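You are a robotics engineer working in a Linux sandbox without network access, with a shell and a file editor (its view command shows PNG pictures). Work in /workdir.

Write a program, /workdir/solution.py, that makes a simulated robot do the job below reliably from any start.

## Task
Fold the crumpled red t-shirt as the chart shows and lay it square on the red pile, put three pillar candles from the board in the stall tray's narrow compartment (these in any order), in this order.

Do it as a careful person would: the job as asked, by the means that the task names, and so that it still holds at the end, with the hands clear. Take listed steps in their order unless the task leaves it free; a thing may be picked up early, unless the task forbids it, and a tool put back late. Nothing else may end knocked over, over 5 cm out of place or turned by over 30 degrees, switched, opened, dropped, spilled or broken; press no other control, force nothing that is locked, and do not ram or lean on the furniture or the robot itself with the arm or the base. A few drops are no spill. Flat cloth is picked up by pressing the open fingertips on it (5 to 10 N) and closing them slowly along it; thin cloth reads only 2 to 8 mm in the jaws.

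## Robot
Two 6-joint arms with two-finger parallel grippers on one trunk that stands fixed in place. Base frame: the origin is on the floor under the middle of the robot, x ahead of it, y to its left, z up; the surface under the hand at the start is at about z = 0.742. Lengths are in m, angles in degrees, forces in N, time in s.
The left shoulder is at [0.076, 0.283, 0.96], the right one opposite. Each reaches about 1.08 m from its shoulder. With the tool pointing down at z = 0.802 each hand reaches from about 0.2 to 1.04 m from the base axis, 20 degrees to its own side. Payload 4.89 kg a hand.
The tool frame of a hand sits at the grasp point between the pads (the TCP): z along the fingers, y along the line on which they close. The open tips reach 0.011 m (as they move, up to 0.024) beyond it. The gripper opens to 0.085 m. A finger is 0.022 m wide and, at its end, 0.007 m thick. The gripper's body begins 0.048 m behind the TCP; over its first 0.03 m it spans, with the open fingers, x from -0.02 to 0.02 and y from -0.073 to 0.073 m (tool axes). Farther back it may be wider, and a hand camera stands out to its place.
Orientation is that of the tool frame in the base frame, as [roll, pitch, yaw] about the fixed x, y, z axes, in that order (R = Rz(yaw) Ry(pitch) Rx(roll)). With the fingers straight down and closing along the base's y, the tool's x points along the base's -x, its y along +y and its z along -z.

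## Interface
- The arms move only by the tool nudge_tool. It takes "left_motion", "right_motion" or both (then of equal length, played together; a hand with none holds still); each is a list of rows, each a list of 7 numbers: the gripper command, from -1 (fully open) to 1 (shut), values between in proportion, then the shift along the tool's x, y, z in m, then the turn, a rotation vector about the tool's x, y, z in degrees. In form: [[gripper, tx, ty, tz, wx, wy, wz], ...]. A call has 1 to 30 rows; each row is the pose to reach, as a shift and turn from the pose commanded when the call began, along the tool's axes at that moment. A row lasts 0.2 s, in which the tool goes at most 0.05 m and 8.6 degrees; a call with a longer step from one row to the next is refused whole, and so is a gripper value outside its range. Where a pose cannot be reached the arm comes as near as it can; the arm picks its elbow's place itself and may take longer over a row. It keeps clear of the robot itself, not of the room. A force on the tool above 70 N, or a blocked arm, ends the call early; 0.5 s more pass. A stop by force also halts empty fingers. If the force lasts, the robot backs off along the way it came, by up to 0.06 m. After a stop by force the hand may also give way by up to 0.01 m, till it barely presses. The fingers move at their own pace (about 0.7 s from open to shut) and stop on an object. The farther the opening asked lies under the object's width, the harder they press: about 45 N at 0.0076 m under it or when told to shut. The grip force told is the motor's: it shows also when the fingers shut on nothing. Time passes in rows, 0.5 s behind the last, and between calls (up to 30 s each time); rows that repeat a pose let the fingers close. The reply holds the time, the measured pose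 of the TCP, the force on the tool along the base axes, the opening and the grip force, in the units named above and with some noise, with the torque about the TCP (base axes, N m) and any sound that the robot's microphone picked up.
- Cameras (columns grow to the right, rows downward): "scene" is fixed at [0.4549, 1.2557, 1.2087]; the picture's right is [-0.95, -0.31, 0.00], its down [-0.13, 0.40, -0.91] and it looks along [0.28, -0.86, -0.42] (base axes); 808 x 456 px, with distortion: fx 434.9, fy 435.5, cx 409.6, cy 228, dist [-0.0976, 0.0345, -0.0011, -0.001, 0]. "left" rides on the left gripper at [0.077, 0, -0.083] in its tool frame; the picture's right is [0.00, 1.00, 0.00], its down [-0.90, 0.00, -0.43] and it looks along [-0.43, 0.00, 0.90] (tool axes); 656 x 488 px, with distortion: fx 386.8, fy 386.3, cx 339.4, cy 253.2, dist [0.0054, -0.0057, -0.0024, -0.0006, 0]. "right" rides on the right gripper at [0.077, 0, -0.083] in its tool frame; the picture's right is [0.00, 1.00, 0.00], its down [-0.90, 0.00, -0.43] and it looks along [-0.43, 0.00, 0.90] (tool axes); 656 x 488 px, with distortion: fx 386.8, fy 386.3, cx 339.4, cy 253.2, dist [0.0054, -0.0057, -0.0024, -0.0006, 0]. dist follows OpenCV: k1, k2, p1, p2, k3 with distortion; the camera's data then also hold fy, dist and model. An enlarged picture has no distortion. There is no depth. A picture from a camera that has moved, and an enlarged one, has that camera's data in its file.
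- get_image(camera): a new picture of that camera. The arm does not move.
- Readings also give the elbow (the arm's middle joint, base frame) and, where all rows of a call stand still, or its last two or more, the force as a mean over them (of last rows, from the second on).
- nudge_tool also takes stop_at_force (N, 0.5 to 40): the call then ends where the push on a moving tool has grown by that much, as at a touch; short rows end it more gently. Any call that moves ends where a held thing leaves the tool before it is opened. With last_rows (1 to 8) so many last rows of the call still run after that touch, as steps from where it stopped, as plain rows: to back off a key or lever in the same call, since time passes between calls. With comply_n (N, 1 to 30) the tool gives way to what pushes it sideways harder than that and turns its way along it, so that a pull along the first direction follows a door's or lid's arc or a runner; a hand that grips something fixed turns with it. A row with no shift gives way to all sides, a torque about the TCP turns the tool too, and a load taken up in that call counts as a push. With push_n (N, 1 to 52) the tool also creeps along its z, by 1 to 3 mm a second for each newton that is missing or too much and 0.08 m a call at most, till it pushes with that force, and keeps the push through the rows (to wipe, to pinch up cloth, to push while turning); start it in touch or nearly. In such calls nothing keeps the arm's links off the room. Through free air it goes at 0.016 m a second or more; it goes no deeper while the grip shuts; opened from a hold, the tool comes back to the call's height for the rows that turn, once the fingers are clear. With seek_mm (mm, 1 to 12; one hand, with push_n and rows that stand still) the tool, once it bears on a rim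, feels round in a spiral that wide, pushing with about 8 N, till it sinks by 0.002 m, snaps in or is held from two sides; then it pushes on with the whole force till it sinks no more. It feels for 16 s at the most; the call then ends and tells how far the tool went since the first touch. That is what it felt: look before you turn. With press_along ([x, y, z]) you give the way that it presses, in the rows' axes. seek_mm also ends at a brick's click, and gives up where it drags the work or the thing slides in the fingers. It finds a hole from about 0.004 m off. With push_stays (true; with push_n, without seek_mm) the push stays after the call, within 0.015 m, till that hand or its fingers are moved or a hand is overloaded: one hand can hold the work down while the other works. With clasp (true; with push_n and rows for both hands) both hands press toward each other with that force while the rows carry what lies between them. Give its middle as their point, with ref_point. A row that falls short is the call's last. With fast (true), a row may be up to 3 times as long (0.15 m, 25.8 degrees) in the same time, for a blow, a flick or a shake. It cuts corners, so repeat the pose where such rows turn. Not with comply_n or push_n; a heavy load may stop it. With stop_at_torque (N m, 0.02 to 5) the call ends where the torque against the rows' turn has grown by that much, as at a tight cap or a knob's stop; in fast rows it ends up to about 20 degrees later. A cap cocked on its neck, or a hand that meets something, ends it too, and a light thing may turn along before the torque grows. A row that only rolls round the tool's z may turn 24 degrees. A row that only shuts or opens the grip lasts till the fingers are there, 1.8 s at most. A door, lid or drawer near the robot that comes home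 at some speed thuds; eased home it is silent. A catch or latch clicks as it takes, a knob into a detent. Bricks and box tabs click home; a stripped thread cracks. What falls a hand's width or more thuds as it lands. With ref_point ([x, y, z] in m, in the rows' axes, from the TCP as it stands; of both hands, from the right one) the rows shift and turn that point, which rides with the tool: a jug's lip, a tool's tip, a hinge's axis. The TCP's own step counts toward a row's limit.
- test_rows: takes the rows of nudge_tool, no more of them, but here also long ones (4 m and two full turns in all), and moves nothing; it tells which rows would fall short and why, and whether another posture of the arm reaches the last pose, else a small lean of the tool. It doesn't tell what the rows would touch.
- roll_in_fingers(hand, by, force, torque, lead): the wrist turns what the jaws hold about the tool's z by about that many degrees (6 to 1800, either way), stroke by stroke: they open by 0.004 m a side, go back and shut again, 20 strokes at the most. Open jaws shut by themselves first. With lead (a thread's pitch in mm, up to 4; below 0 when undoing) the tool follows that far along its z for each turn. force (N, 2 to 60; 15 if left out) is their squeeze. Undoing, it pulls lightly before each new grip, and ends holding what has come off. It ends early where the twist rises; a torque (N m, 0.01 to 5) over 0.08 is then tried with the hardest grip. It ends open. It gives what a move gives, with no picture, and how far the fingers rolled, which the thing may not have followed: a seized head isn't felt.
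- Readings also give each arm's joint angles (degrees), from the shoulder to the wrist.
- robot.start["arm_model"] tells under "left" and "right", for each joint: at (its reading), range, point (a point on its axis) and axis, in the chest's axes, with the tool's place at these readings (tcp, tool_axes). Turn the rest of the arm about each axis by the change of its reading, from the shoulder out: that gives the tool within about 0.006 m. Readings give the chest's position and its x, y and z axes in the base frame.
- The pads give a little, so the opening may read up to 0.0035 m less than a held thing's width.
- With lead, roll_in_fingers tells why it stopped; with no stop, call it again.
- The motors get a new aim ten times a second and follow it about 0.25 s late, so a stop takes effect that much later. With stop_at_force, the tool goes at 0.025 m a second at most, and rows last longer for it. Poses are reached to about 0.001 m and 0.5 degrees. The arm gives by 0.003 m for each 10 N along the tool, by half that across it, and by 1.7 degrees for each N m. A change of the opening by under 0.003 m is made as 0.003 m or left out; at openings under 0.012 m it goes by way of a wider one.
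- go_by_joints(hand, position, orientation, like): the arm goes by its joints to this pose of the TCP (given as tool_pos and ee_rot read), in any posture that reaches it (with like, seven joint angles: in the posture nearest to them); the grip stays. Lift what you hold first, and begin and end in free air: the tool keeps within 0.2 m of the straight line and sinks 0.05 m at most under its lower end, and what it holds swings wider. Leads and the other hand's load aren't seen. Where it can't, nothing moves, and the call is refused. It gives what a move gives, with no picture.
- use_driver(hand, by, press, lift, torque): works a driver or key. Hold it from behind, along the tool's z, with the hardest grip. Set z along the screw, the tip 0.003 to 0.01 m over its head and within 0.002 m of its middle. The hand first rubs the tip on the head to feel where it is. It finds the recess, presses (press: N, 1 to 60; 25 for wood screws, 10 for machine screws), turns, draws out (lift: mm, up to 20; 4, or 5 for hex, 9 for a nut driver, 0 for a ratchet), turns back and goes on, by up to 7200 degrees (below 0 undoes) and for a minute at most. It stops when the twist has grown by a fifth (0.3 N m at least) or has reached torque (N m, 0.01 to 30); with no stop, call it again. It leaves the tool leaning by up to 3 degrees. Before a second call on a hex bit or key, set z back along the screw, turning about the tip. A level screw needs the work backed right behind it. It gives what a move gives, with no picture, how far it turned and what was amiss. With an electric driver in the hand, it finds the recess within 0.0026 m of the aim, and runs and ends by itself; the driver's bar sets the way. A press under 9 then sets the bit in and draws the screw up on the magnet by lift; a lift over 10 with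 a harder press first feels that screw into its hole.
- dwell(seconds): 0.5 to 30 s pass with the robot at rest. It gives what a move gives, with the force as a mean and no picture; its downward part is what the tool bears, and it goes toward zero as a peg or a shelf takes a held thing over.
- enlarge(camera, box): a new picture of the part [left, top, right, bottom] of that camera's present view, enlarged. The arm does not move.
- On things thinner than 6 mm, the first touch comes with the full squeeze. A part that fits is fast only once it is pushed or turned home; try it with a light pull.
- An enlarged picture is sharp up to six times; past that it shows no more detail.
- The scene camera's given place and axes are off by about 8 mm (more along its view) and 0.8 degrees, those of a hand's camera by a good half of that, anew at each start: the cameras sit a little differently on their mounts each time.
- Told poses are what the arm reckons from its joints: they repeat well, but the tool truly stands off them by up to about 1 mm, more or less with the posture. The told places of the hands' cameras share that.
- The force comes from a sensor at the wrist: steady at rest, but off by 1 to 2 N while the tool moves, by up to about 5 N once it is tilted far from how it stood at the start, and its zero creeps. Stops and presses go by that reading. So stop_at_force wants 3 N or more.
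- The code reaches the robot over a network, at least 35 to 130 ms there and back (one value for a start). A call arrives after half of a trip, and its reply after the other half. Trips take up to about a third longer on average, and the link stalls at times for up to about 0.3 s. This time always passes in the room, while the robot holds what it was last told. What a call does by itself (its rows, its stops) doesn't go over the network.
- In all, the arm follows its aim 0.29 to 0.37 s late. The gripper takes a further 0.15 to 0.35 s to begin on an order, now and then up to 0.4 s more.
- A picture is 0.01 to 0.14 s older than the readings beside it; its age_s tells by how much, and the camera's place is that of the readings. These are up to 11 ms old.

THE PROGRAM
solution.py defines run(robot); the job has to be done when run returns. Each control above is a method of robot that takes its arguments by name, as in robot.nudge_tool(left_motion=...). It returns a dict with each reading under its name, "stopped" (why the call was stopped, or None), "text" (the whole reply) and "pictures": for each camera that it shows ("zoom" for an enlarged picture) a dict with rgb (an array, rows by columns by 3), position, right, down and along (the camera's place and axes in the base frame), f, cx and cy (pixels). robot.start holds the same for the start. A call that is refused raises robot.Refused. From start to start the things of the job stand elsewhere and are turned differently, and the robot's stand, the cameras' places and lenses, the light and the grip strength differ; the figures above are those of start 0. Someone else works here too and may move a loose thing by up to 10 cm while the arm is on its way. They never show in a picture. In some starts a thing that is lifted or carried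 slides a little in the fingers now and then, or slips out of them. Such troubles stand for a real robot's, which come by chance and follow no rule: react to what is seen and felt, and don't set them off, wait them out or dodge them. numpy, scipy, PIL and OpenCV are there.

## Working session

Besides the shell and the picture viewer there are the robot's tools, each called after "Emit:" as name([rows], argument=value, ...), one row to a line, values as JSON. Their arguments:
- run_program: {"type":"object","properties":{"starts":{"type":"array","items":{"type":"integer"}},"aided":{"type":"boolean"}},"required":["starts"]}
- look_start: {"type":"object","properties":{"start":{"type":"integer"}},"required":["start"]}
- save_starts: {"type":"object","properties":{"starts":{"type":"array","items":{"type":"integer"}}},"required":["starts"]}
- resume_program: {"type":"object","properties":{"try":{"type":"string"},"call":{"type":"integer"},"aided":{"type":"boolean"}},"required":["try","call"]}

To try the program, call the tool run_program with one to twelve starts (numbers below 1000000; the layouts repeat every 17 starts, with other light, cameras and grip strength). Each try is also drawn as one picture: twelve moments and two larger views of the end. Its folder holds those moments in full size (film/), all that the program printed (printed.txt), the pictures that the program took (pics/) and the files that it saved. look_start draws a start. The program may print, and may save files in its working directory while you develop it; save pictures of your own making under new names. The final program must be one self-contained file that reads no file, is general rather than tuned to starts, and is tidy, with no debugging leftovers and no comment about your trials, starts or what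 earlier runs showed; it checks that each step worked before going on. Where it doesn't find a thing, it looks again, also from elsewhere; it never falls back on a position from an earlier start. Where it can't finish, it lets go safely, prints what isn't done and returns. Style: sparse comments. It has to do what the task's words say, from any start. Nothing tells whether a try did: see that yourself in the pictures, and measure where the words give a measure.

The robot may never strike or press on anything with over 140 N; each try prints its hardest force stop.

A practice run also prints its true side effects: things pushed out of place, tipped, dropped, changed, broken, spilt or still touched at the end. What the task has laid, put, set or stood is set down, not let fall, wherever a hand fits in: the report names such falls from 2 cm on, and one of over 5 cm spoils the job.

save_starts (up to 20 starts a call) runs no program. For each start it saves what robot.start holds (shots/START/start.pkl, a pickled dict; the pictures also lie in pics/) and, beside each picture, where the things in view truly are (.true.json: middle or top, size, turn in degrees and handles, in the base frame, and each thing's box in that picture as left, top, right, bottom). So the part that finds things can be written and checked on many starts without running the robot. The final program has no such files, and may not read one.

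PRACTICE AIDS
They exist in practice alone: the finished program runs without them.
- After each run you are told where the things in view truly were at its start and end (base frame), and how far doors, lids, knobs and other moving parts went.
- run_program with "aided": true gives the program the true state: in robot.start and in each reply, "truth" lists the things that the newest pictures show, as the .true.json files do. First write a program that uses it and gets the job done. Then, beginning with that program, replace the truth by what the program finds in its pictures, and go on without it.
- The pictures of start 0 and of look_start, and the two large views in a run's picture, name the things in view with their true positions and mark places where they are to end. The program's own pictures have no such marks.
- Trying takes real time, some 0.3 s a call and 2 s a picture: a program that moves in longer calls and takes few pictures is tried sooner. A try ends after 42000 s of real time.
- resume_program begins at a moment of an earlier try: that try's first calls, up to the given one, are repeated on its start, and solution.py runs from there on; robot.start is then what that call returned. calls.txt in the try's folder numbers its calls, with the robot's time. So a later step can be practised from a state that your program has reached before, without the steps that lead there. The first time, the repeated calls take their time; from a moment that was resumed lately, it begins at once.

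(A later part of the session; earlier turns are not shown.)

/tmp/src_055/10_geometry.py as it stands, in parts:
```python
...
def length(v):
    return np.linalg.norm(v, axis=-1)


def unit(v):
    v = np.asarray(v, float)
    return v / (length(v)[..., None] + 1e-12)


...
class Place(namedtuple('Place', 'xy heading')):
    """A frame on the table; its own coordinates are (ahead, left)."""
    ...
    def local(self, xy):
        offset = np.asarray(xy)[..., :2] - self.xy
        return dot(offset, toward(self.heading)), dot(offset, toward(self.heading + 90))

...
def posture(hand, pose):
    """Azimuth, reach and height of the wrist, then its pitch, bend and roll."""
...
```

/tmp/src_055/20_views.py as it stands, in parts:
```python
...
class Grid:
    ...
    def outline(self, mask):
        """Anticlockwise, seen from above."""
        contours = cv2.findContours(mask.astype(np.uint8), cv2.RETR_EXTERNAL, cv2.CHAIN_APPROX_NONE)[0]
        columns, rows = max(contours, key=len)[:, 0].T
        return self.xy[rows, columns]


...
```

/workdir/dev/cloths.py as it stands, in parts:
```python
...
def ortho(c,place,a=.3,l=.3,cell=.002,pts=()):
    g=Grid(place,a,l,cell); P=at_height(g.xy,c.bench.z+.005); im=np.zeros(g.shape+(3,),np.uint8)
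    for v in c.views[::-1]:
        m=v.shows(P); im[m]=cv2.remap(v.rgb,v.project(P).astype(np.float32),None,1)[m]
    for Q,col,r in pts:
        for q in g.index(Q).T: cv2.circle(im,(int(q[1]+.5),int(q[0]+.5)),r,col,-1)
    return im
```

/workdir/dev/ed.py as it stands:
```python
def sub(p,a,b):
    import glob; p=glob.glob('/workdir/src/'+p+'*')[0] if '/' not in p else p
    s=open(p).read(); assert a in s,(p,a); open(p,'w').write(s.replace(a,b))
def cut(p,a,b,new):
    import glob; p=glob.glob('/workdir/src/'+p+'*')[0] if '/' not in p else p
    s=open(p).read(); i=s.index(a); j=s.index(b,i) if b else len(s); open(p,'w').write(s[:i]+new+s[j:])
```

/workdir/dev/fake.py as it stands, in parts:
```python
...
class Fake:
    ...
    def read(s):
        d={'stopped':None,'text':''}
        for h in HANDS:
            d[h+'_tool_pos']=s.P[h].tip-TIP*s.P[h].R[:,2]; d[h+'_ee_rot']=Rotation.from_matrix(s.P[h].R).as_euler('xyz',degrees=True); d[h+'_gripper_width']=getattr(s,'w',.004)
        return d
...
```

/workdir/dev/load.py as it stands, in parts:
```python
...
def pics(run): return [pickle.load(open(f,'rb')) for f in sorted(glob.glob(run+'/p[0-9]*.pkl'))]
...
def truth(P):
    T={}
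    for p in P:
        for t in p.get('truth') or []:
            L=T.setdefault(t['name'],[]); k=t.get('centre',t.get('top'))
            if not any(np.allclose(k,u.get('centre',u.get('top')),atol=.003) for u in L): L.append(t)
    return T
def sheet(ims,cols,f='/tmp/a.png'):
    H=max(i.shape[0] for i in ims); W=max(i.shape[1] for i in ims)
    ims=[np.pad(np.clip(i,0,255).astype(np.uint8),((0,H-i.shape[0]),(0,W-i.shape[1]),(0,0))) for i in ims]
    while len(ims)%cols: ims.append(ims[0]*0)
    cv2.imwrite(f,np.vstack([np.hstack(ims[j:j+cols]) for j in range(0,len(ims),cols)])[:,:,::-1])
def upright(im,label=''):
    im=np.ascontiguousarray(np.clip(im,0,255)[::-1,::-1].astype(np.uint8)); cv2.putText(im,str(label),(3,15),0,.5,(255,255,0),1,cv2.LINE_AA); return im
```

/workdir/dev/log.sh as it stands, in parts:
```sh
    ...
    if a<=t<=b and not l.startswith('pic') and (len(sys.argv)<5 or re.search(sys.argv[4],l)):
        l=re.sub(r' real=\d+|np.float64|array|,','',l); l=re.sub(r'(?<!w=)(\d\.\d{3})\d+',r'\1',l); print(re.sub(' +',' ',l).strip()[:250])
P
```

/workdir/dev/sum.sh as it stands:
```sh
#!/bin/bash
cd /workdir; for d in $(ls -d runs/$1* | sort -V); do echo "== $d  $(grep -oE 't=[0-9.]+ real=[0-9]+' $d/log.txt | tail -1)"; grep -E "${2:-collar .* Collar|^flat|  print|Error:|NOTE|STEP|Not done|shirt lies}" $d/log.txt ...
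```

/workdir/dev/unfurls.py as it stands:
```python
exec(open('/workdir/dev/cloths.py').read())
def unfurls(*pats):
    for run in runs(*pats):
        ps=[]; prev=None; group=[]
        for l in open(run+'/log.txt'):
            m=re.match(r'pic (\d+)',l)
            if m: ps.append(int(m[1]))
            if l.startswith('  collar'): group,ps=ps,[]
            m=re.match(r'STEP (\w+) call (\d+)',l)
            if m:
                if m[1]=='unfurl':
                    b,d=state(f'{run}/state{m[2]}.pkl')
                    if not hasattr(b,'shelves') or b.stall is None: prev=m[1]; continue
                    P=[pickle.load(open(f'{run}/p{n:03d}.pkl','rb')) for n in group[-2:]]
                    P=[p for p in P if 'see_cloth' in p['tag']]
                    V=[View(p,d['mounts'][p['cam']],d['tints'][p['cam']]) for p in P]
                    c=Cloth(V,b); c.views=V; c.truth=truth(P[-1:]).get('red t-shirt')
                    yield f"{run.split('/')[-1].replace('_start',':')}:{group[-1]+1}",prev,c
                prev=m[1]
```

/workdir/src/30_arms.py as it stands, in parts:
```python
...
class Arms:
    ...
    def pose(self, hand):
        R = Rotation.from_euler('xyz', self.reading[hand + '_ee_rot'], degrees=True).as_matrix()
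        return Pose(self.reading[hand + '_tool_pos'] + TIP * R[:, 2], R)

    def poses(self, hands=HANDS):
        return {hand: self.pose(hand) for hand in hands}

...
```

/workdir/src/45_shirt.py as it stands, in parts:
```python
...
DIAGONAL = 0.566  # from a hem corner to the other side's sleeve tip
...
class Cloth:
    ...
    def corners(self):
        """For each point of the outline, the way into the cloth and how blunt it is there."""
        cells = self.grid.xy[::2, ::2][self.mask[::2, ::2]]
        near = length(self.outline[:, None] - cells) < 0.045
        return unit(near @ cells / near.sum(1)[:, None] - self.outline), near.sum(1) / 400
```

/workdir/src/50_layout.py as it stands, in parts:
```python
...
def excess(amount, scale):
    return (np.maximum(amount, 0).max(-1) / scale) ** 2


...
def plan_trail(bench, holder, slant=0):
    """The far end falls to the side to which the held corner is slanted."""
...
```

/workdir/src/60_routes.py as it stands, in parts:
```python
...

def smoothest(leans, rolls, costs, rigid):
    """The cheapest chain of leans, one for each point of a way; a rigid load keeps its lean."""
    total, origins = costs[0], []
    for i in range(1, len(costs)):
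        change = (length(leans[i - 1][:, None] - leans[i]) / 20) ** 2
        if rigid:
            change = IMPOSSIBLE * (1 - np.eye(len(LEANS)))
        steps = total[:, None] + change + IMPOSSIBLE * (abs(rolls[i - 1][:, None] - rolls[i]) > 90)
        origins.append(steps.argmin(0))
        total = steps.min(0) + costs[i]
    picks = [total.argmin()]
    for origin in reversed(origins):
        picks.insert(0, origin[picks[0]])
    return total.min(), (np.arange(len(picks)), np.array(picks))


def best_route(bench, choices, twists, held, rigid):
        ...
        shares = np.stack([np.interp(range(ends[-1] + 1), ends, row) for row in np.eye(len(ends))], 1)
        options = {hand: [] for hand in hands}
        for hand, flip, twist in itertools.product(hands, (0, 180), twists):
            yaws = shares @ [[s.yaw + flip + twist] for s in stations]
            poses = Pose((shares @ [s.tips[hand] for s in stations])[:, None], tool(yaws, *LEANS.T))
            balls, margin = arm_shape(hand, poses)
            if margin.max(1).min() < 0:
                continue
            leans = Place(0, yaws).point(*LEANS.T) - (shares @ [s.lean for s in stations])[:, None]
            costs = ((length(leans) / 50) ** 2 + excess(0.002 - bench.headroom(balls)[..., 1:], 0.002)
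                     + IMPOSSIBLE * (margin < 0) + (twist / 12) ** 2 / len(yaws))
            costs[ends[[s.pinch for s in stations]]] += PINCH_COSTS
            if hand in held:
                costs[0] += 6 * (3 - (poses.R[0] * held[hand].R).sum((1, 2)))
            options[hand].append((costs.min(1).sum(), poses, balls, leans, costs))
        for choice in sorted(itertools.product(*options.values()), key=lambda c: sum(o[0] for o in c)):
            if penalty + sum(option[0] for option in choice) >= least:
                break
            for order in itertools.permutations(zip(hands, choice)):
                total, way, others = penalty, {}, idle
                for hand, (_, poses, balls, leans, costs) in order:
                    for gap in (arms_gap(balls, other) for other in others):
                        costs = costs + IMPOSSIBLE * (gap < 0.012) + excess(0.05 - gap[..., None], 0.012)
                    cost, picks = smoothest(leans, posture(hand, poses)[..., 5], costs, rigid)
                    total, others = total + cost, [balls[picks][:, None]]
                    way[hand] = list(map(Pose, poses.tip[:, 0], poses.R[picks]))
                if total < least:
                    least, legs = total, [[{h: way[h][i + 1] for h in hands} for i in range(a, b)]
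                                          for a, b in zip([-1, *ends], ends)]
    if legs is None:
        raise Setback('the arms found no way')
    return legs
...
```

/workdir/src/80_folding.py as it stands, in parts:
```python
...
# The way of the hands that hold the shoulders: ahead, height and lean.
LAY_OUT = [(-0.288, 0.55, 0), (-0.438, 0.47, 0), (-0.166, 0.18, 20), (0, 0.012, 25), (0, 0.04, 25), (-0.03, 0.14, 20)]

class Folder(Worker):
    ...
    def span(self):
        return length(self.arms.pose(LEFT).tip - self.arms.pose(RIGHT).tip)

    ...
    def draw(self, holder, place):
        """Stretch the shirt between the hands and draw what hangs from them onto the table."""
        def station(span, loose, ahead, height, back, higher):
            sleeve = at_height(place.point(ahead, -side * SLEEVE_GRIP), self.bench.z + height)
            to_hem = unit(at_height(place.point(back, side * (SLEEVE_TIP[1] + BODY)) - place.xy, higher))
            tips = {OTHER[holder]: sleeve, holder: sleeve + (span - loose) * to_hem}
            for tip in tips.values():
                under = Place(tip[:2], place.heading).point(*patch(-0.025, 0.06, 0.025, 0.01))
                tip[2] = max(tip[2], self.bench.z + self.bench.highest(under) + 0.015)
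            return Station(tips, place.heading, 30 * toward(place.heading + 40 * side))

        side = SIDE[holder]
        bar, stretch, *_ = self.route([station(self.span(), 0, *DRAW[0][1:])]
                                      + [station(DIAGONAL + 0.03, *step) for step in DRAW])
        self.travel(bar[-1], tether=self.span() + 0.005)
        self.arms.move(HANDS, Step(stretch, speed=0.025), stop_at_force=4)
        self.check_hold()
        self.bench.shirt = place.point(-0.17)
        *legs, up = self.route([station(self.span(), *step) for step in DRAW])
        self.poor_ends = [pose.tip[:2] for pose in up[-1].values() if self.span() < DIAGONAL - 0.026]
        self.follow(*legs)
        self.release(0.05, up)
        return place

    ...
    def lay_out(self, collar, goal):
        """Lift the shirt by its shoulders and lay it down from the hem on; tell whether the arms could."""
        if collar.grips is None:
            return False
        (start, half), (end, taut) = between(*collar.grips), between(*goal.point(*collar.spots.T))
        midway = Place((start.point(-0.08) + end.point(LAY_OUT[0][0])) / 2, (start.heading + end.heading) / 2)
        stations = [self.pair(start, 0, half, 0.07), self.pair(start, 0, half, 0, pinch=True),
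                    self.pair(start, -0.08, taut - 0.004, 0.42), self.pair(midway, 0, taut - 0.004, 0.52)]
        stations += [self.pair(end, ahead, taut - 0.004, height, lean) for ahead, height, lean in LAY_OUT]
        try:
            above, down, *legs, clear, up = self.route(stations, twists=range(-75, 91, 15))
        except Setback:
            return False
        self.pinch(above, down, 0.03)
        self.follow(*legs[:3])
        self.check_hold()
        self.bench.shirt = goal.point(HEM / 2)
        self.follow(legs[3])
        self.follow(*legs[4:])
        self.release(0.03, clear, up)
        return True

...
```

View /tmp/a.png

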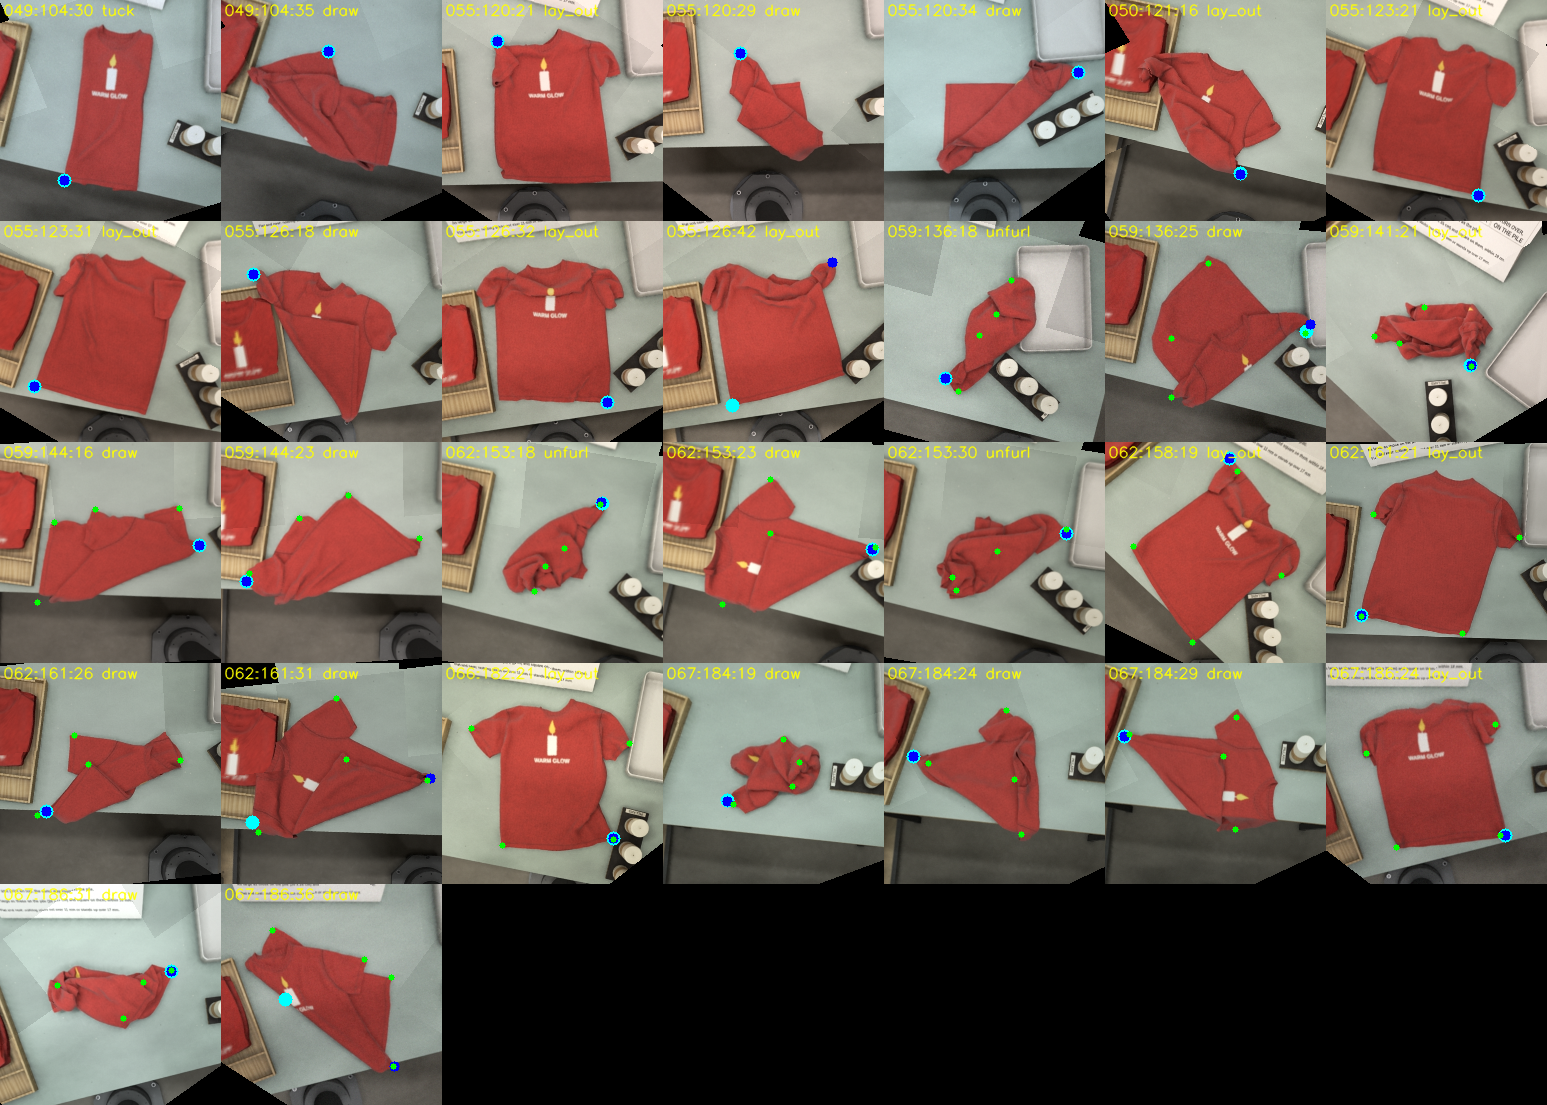

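```bash
cd /workdir && cat > /tmp/e.py <<'E'
exec(open('/workdir/dev/ed.py').read())
sub('60',"""                costs[0] += 6 * (3 - (poses.R[0] * held[hand].R).sum((1, 2)))
            options[hand].append((costs.min(1).sum(), poses, balls, leans, costs))""",
"""                costs[0] += (6 * (3 - (poses.R[0] * held[hand].R).sum((1, 2)))
                             + excess(abs(rolls[0, :, None] - posture(hand, held[hand])[5]) - 150, 20))
            options[hand].append((costs.min(1).sum(), poses, balls, leans, rolls, costs))""")
sub('60',"""            leans = Place(0, yaws)""","""            rolls = posture(hand, poses)[..., 5]
            leans = Place(0, yaws)""")
sub('60',"(_, poses, balls, leans, costs) in order","(_, poses, balls, leans, rolls, costs) in order")
sub('60',"smoothest(leans, posture(hand, poses)[..., 5], costs, rigid)","smoothest(leans, rolls, costs, rigid)")
sub('80',"LAY_OUT = [(-0.288, 0.55, 0), (-0.438, 0.47, 0), (-0.166, 0.18, 20), (0, 0.012, 25), (0, 0.04, 25), (-0.03, 0.14, 20)]",
"""LAY_OUT = [(-0.288, 0.55, 0), (-0.438, 0.47, 0), (-0.166, 0.18, 20), (-0.012, 0.075, 25), (-0.05, 0.014, 25),
           (0, 0.012, 25), (0, 0.04, 25), (-0.03, 0.14, 20)]""")
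sub('80',"taut - 0.004","taut")
cut('45',"        cells = self.grid.xy[::2, ::2]",None,'''        cells = self.grid.xy[::2, ::2][self.mask[::2, ::2]]
        distances = length(self.outline[:, None] - cells)
        near = distances < 0.045
        blunt = near.sum(1) / 800 + (distances < 0.12).sum(1) / 5000
        return unit(near @ cells / near.sum(1)[:, None] - self.outline), blunt
''')
E
python3 /tmp/e.py; cat > /tmp/u.py <<'E'
exec(open('/workdir/dev/unfurls.py').read())
L=[x for x in unfurls('049','050','055','059','062','066','067') if x[1] in (None,'draw','unfurl')]
ims=[]
for n,p,c in L:
    f=Folder.__new__(Folder); f.bench=c.bench; pts=[]
    t0=time.time()
    trails = {h: plan_trail(c.bench, h, 32) for h in HANDS}
    costs={h: 2 * cost - 15 * place.local(c.middle)[0] for h, (cost, place) in trails.items()}
    hand,corner,_=f.corner(c,costs)
    inward,blunt=c.corners()
    print(n,p,hand,{h:round(v,1) for h,v in costs.items()},round(50*blunt.min(),1),round(50*blunt[length(c.outline-corner.xy).argmin()],1),round(time.time()-t0,1))
    cells = c.grid.xy[::2, ::2][c.mask[::2, ::2]]; old=(length(c.outline[:,None]-cells)<.045).sum(1)/400
    c.corners=lambda:(inward,old); _,c0,_=f.corner(c,costs)
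    pts=[(c0.xy[None],(0,255,255),8),(corner.xy[None],(0,0,255),5)]
    if c.truth: oc=np.array(c.truth[0]['own_corners'])[:,:2]; pts+=[(oc[:2],(0,255,0),3),(oc[2:],(255,255,0),3)]
    ims.append(upright(ortho(c,Place(c.middle,0),.33,.33,.0035,pts),n+' '+hand[0]))
sheet(ims,8)
E
python3 /tmp/u.py
```

```text
Traceback (most recent call last):
  File "/tmp/u.py", line 7, in <module>
    trails = {h: plan_trail(c.bench, h, 32) for h in HANDS}
                 ~~~~~~~~~~^^^^^^^^^^^^^^^^
  File "/workdir/src/50_layout.py", line 190, in plan_trail
    total, x = cheapest(cost, TABLE_BOUNDS[:2] + [(sideways - 80, sideways + 80)])
               ~~~~~~~~^^^^^^^^^^^^^^^^^^^^^^^^^^^^^^^^^^^^^^^^^^^^^^^^^^^^^^^^^^^
  File "/workdir/src/50_layout.py", line 19, in cheapest
    costs = cost(x.T[..., None]) + np.zeros(count)
            ~~~~^^^^^^^^^^^^^^^^
  File "/workdir/src/50_layout.py", line 182, in cost
    return (0.3 * crowding(np.minimum(bench.clear(end), bench.inside(end) - 0.03))
                                                        ~~~~~~~~~~~~^^^^^
  File "/workdir/src/40_scene.py", line 160, in inside
    return -outside(self.top, xy)
                    ^^^^^^^^
AttributeError: 'Bench' object has no attribute 'top'
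```

View /tmp/a.png

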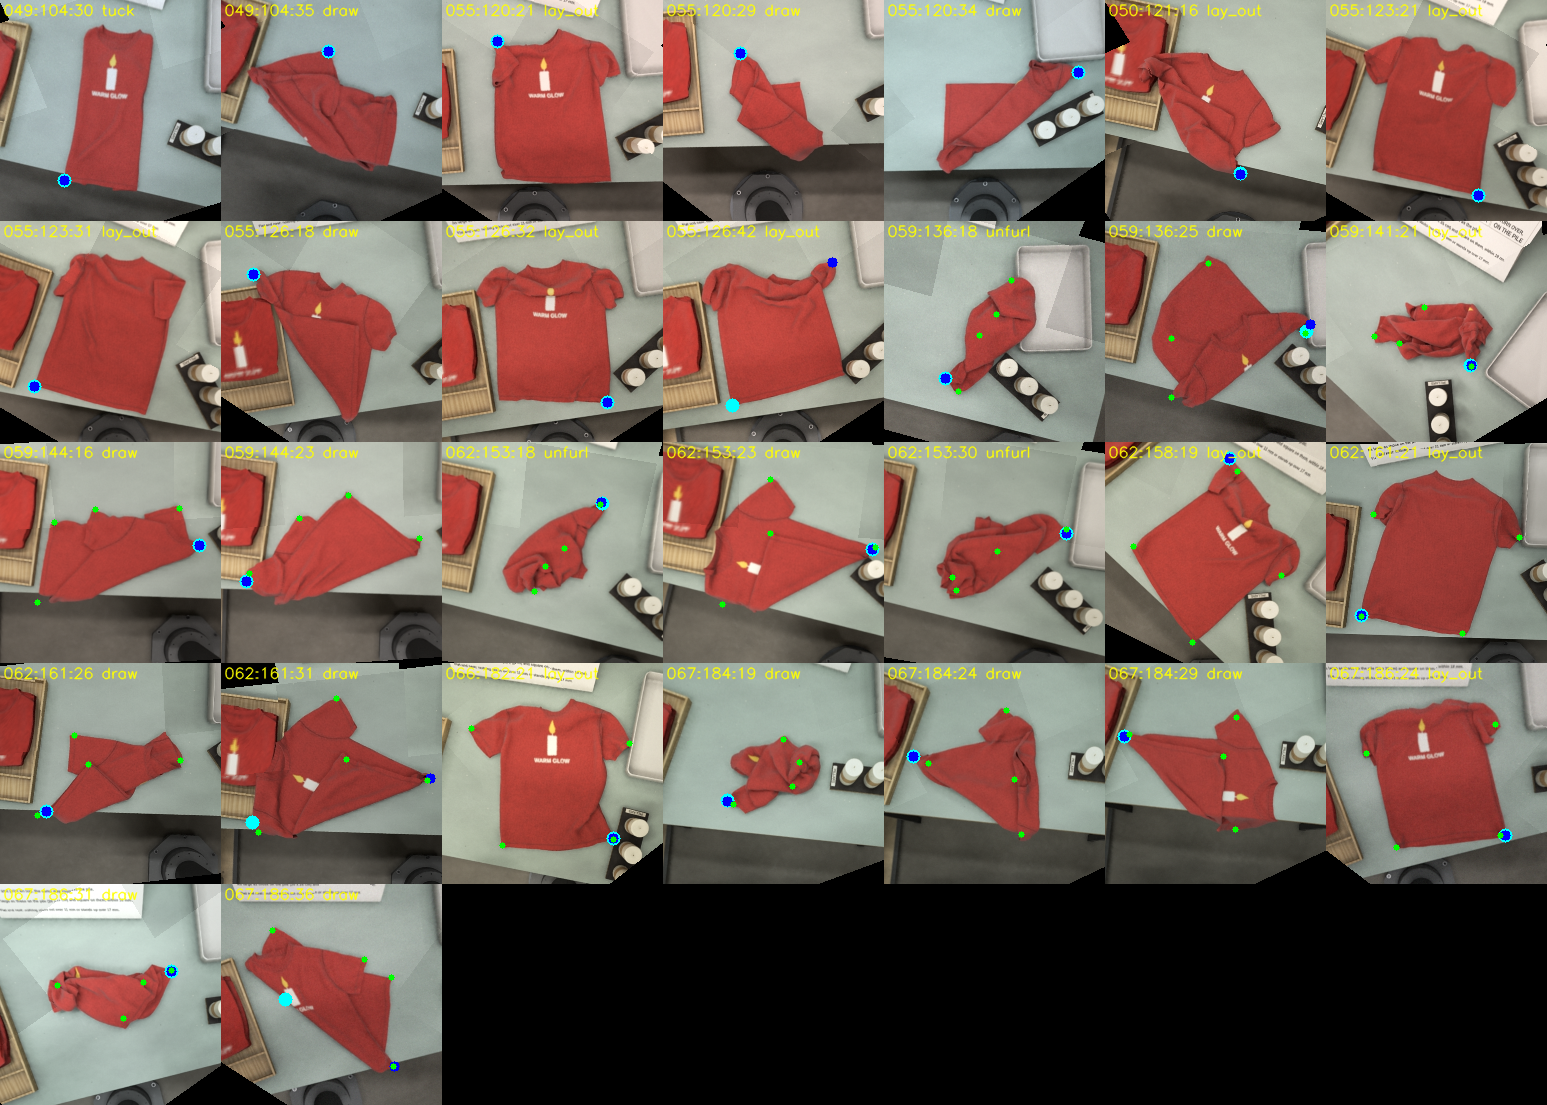

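```bash
cd /workdir && sed -i "s/unfurls('049','050','055'/unfurls('055'/; s/if x\[1\] in/if hasattr(x[2].bench,'top') and x[1] in/" /tmp/u.py && python3 /tmp/u.py 2>&1 | sed 's/np.float64//g'
```

```text
055:120:11 None right {'left': (4.8), 'right': (-5.0)} 13.1 14.8 0.5
055:120:29 draw left {'left': (-0.6), 'right': (0.3)} 11.7 14.3 0.6
055:120:34 draw right {'left': (1.7), 'right': (-1.9)} 10.7 12.2 0.6
055:123:11 None right {'left': (4.7), 'right': (-4.9)} 13.0 13.7 0.5
055:126:11 None right {'left': (3.7), 'right': (-4.8)} 12.8 14.6 0.5
055:126:18 draw left {'left': (-0.6), 'right': (1.2)} 10.4 14.1 0.8
055:128:11 None right {'left': (6.8), 'right': (-6.6)} 12.6 14.8 0.5
059:136:11 None left {'left': (7.1), 'right': (7.2)} 13.0 14.8 0.5
059:136:18 unfurl left {'left': (4.0), 'right': (10.1)} 12.5 14.9 0.5
059:136:25 draw left {'left': (1.1), 'right': (12.1)} 12.2 12.8 0.8
059:137:11 None right {'left': (4.7), 'right': (-5.1)} 13.1 14.8 0.5
059:141:11 None right {'left': (6.4), 'right': (-6.1)} 13.3 14.8 0.5
059:144:11 None left {'left': (5.9), 'right': (35.8)} 12.5 13.6 0.5
059:144:16 draw left {'left': (-0.2), 'right': (42.7)} 12.5 17.1 0.7
059:144:23 draw left {'left': (-0.5), 'right': (43.0)} 10.0 13.2 0.6
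062:153:11 None right {'left': (7.2), 'right': (6.6)} 12.9 14.8 0.5
062:153:18 unfurl left {'left': (1.2), 'right': (11.2)} 9.9 12.2 0.6
062:153:23 draw left {'left': (0.3), 'right': (12.3)} 10.5 12.3 0.8
062:153:30 unfurl left {'left': (2.1), 'right': (10.9)} 13.3 16.3 0.5
062:154:11 None right {'left': (4.9), 'right': (-5.0)} 12.9 14.8 0.5
062:158:11 None right {'left': (6.6), 'right': (-6.1)} 13.4 14.8 0.5
062:161:11 None left {'left': (5.9), 'right': (35.1)} 12.5 14.7 0.5
062:161:26 draw left {'left': (-0.1), 'right': (42.1)} 11.2 16.6 0.7
062:161:31 draw left {'left': (-1.1), 'right': (41.9)} 8.6 11.6 0.8
067:172:11 None right {'left': (5.3), 'right': (-5.3)} 12.7 13.4 0.5
066:173:11 None right {'left': (5.0), 'right': (-5.1)} 13.1 16.3 0.5
067:176:11 None right {'left': (5.7), 'right': (-6.0)} 13.2 16.4 0.5
066:177:11 None right {'left': (4.5), 'right': (-4.6)} 12.8 13.5 0.5
066:179:11 None right {'left': (6.8), 'right': (-6.6)} 12.7 15.4 0.5
066:182:11 None right {'left': (6.2), 'right': (-5.2)} 12.9 13.3 0.5
067:184:11 None right {'left': (6.9), 'right': (-6.2)} 12.3 14.2 0.5
067:184:19 draw right {'left': (4.9), 'right': (-0.7)} 12.9 13.2 0.5
067:184:24 draw right {'left': (4.6), 'right': (0.0)} 9.8 11.6 0.7
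067:184:29 draw right {'left': (5.2), 'right': (-0.4)} 9.4 11.7 0.7
067:186:11 None right {'left': (5.0), 'right': (-6.0)} 12.8 13.3 0.5
067:186:31 draw right {'left': (-0.1), 'right': (-0.8)} 13.0 15.2 0.5
067:186:36 draw left {'left': (-0.9), 'right': (-0.0)} 11.9 16.1 0.9
```

View /tmp/a.png

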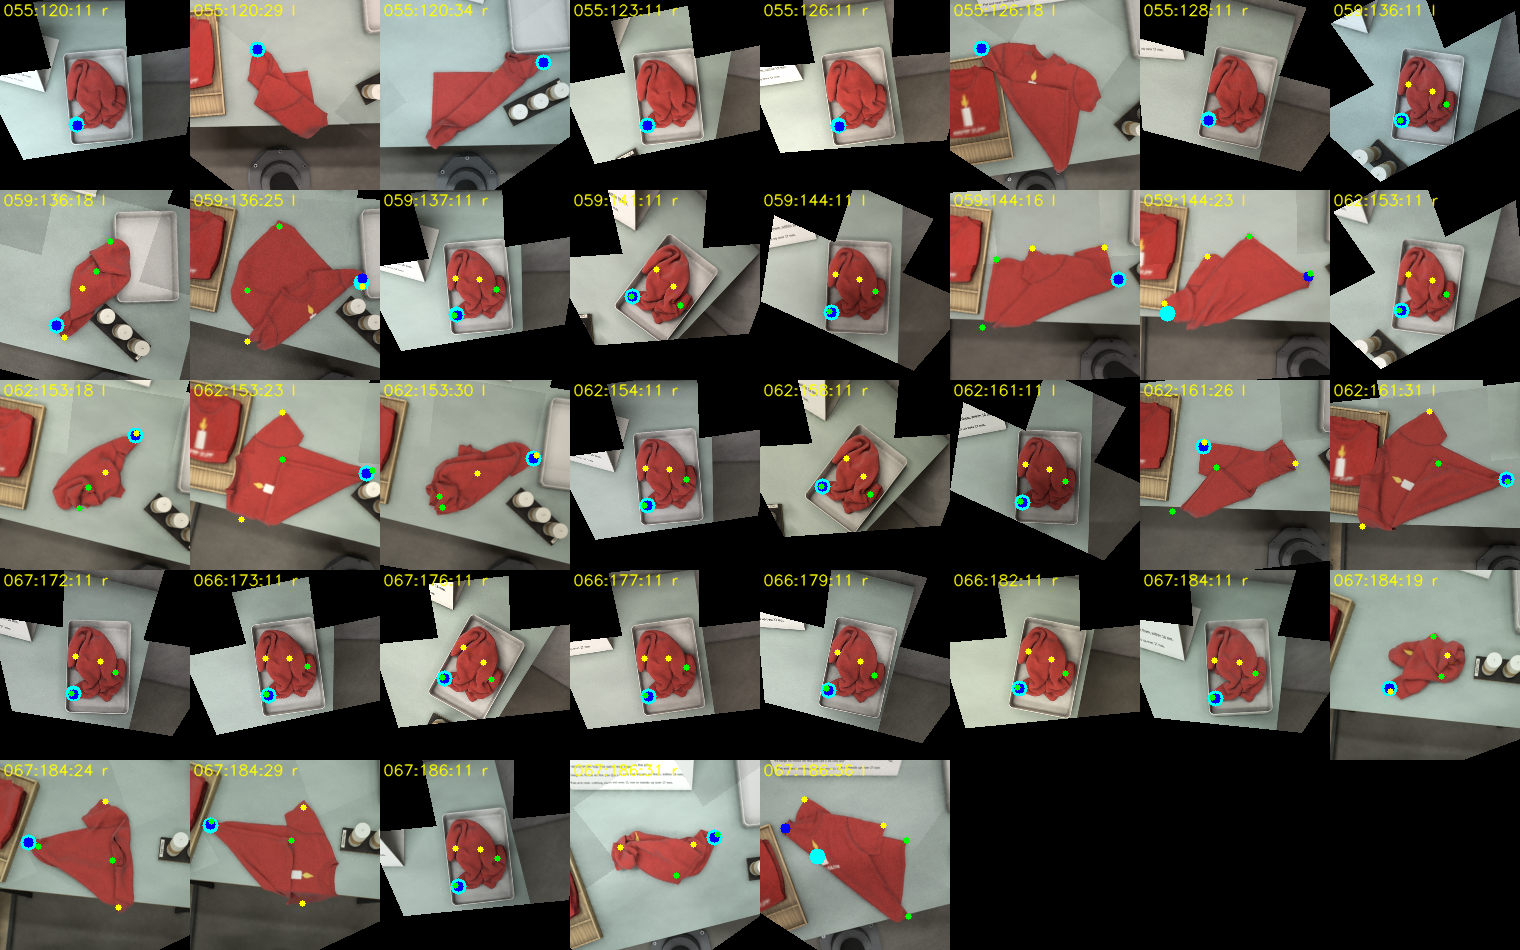

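```bash
cd /workdir && cat > /tmp/e.py <<'E'
exec(open('/workdir/dev/ed.py').read())
sub('80',"self.poor_ends = [pose.tip[:2] for pose in up[-1].values() if self.span() < DIAGONAL - 0.026]","self.poor_ends = [up[-1][holder].tip[:2]] if self.span() < DIAGONAL - 0.026 else []")
E
python3 /tmp/e.py; for r in 066 067; do W=200 dev/sum.sh $r 'STEP (drag|square)|^packet' | sed -E 's/Place\(.*//'; done; ASP=1.05 python3 dev/sheet.py 067 5 315 '^top |^packet'; python3 - <<'E'
exec(open('/workdir/dev/load.py').read())
P=pics('/workdir/runs/067_start172'); T=truth(P[-12:])
for k in T:
    if 'shirt' in k: print(k,T[k][-1])
E
```

```text
== runs/066_start173  t=406.9 real=2085
STEP square_up call 98 t=271.2
packet laid [(-110, 82), (-121, -80), (87, -106), (114, 111), (124, 80), (130, -35), (42, 48), (50, -60)] high 40
packet patted [(-121, -79), (92, -101), (115, 109), (-111, 84), (125, 78), (131, -33), (42, 49), (51, -60)] high 33
packet [-0.01  -0.006] -2.0 ext [ 0.141 -0.115  0.123 -0.096]
packet true [(-121, -79), (92, -101), (115, 109), (-111, 84), (125, 78), (131, -33), (42, 49), (51, -61)] high 52
STEP drag call 108 t=304.1 
packet [-0.005 -0.004] -0.7 ext [ 0.137 -0.116  0.118 -0.099]
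packet true [(-109, 83), (-115, -79), (95, -100), (115, 110), (126, 79), (132, -33), (44, 51), (54, -59)] high 53
== runs/066_start177  t=420.2 real=2057
STEP square_up call 97 t=267.4
packet laid [(-117, 85), (-115, -80), (98, -109), (109, 101), (118, 73), (128, -47), (46, 35), (44, -55)] high 41
packet patted [(-117, 87), (-116, -80), (98, -109), (114, 93), (119, 71), (129, -46), (46, 35), (44, -55)] high 38
packet [-0.008 -0.002] -0.0 ext [ 0.132 -0.117  0.106 -0.11 ]
packet true [(-117, 87), (-116, -80), (98, -110), (114, 93), (119, 71), (129, -46), (45, 35), (44, -55)] high 57
== runs/066_start179  t=405.4 real=2187
STEP square_up call 89 t=262.7
packet laid [(-121, 83), (-115, -91), (136, -70), (111, 124), (118, 105), (136, -70), (10, 9), (80, 23)] high 37
packet patted [(-118, 80), (-118, -106), (133, -87), (106, 109), (118, 89), (133, -87), (7, -6), (78, 8)] high 32
packet [-0.011 -0.016] -0.6 ext [ 0.134 -0.121  0.139 -0.096]
packet true [(-118, 81), (-119, -105), (132, -87), (107, 109), (119, 88), (132, -87), (7, -6), (78, 8)] high 32
STEP drag call 99 t=295.6 
packet [-0.003 -0.004] 4.6 ext [ 0.125 -0.126  0.122 -0.108]
packet true [(-118, 82), (-112, -105), (132, -87), (111, 105), (119, 92), (132, -87), (9, -5), (79, 12)] high 34
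== runs/066_start182  t=519.2 real=3031
STEP square_up call 138 t=392.3
packet laid [(-122, -86), (117, -89), (109, 118), (-123, 88), (123, 67), (124, -51), (32, 32), (27, -60)] high 32
packet patted [(-124, -85), (117, -90), (108, 112), (-122, 89), (124, 65), (124, -51), (32, 32), (27, -60)] high 29
packet [-0.01  -0.007] -3.2 ext [ 0.138 -0.118  0.121 -0.105]
packet true [(-124, -86), (117, -91), (107, 112), (-123, 88), (123, 64), (123, -51), (32, 31), (27, -61)] high 49
STEP drag call 148 t=426.2 
packet [-0.006 -0.003] -2.1 ext [ 0.134 -0.119  0.117 -0.108]
packet true [(-120, -85), (118, -90), (108, 114), (-121, 90), (124, 66), (125, -50), (35, 33), (30, -57)] high 50
== runs/067_start172  t=464.0 real=2071
STEP square_up call 98 t=287.8
packet laid [(-115, -84), (91, -105), (114, 105), (-114, 89), (125, 76), (110, -42), (31, 19), (60, -10)] high 40
packet side97 [(-115, -84), (91, -103), (113, 98), (-114, 90), (125, 69), (110, -42), (30, 19), (59, -11)] high 41
packet side87 [(-116, -84), (89, -103), (113, 93), (-113, 91), (124, 64), (111, -42), (30, 19), (59, -11)] high 42
packet patted [(-117, -87), (90, -106), (114, 93), (-113, 92), (123, 65), (111, -42), (30, 19), (59, -11)] high 37
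packet [-0.007 -0.012] -4.1 ext [ 0.125 -0.119  0.134 -0.092]
packet true [(-118, -86), (90, -105), (113, 93), (-114, 92), (123, 65), (110, -42), (30, 19), (59, -11)] high 37
STEP drag call 115 t=341.6 
packet [-0.003 -0.007] 0.4 ext [ 0.121 -0.117  0.125 -0.096]
packet true [(-112, 91), (-107, -90), (96, -100), (114, 96), (124, 66), (113, -36), (34, 21), (61, -6)] high 37
== runs/067_start176  t=479.9 real=2288
STEP square_up call 112 t=325.6
packet laid [(-119, -85), (114, -81), (116, 104), (-121, 85), (125, 50), (123, -53), (19, 66), (35, -32)] high 41
packet side97 [(-119, -85), (114, -81), (113, 106), (-121, 85), (125, 50), (123, -53), (19, 67), (35, -32)] high 41
packet side87 [(-119, -85), (113, -79), (113, 104), (-121, 85), (125, 48), (123, -53), (19, 66), (35, -32)] high 41
packet patted [(-120, -84), (112, -79), (113, 105), (-120, 88), (125, 48), (124, -51), (19, 67), (35, -32)] high 37
packet [-0.008 -0.001] -0.8 ext [ 0.13  -0.119  0.104 -0.099]
packet true [(-120, -84), (111, -79), (113, 105), (-121, 88), (125, 48), (123, -51), (19, 67), (35, -31)] high 37
== runs/067_start184  t=281.0 real=2035
== runs/067_start186  t=351.6 real=2460
red t-shirt {'name': 'red t-shirt', 'centre': [0.901, 0.2, 0.802], 'corners': [[0.815, 0.311, 0.809], [0.778, 0.134, 0.808], [0.974, 0.077, 0.804], [1.036, 0.263, 0.795]], 'top_z': 0.825, 'own_corners': [[1.039, 0.232, 0.792], [1.005, 0.135, 0.797], [0.942, 0.209, 0.793], [0.961, 0.176, 0.809]], 'lies_open': 0.27, 'neck': [1.011, 0.166, 0.803]}
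folded red t-shirt {'name': 'folded red t-shirt', 'centre': [0.914, 0.198, 0.757], 'size': [0.215, 0.244, 0.021], 'yaw': -103.0, 'tilt': 0, 'foot_top_z': [0.745, 0.769]}
```

View /tmp/a.png

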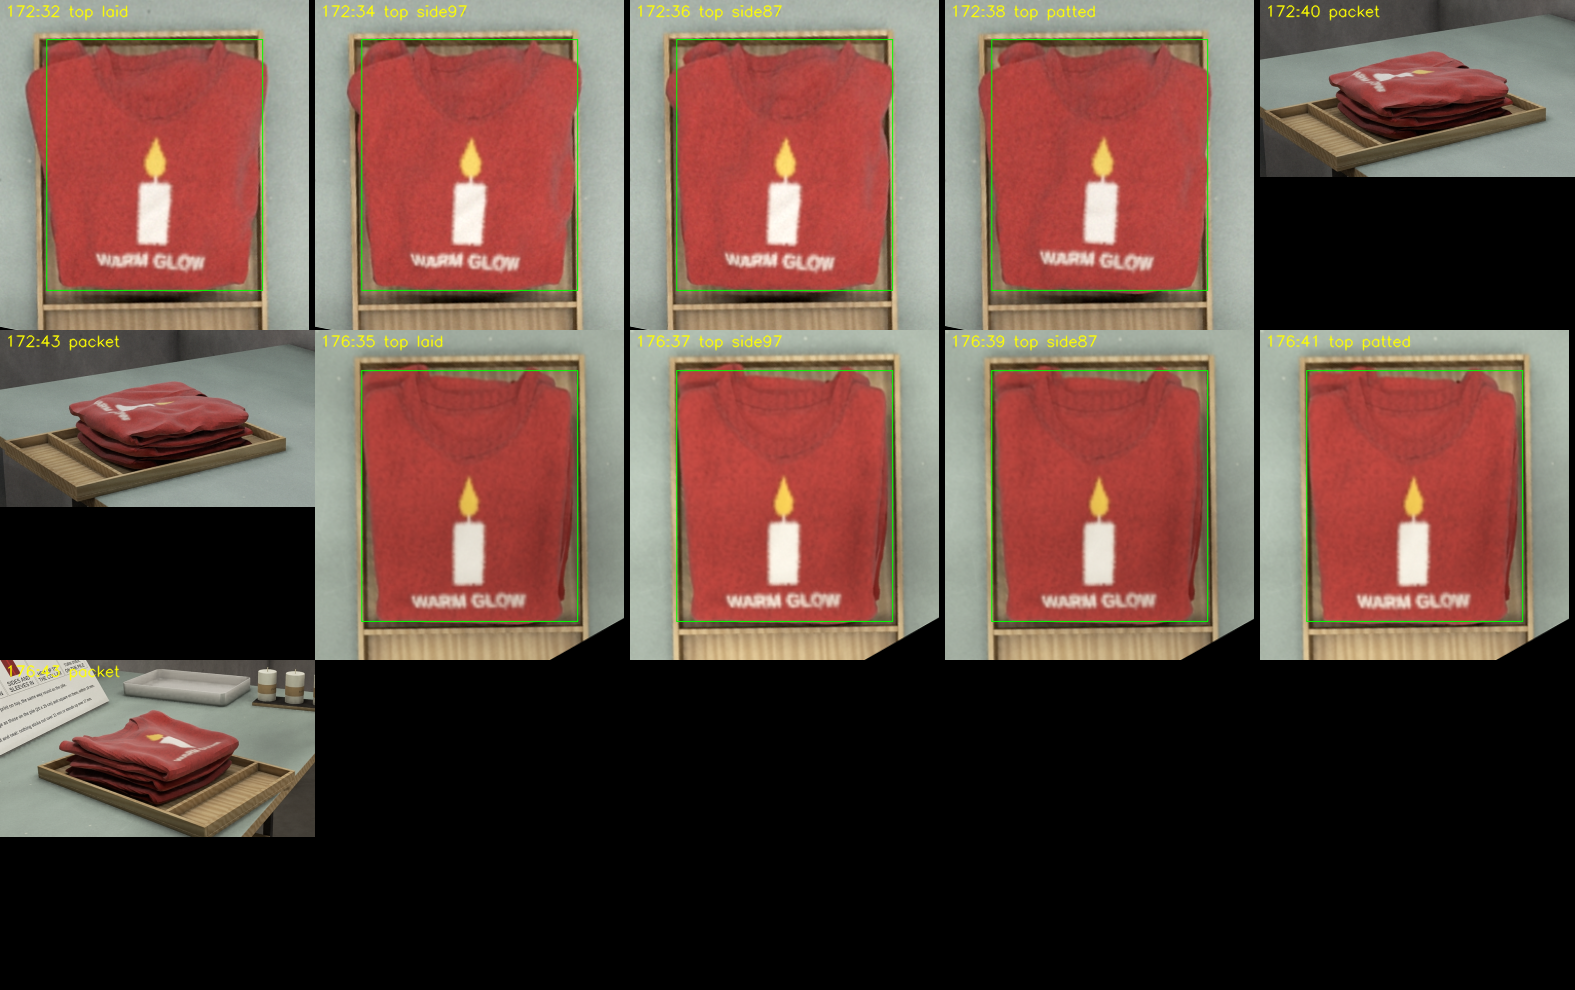

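```bash
cd /workdir && ls *.png notes* dev/*.png /tmp/*chart* 2>/dev/null | head -20; ls runs | head -5; ls runs/001*/ runs/001*/pics runs/002*/pics | head -60
```

```text
002_start0
003_start3
004_start3
005_start20
005_start3
runs/002_start0/pics:
000_left.json
000_left.png
000_right.json
000_right.png
000_scene.json
000_scene.png
002_left.json
002_left.png
003_right.json
003_right.png
004_scene.json
004_scene.png
005_zoom.json
005_zoom.png
006_zoom.json
006_zoom.pngls: cannot access 'runs/001*/': No such file or directory
ls: cannot access 'runs/001*/pics': No such file or directory
```

```bash
cd /workdir && python3 -c "
import cv2,numpy as np
a=[cv2.resize(cv2.imread(f'runs/002_start0/pics/{n}.png'),(760,560)) for n in ('005_zoom','006_zoom')]
cv2.imwrite('/tmp/a.png',np.hstack(a))"; ls runs/003_start3/pics runs/004_start3/pics
```

```text
runs/003_start3/pics:
000_left.json
000_left.png
000_right.json
000_right.png
000_scene.json
000_scene.png
002_right.json
002_right.png
009_right.json
009_right.png
012_scene.json
012_scene.png
014_left.json
014_left.png
017_left.json
017_left.png
018_right.json
018_right.png

runs/004_start3/pics:
019_right.json
019_right.png
021_left.json
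021_left.png
023_left.json
023_left.png
026_left.json
026_left.png
```

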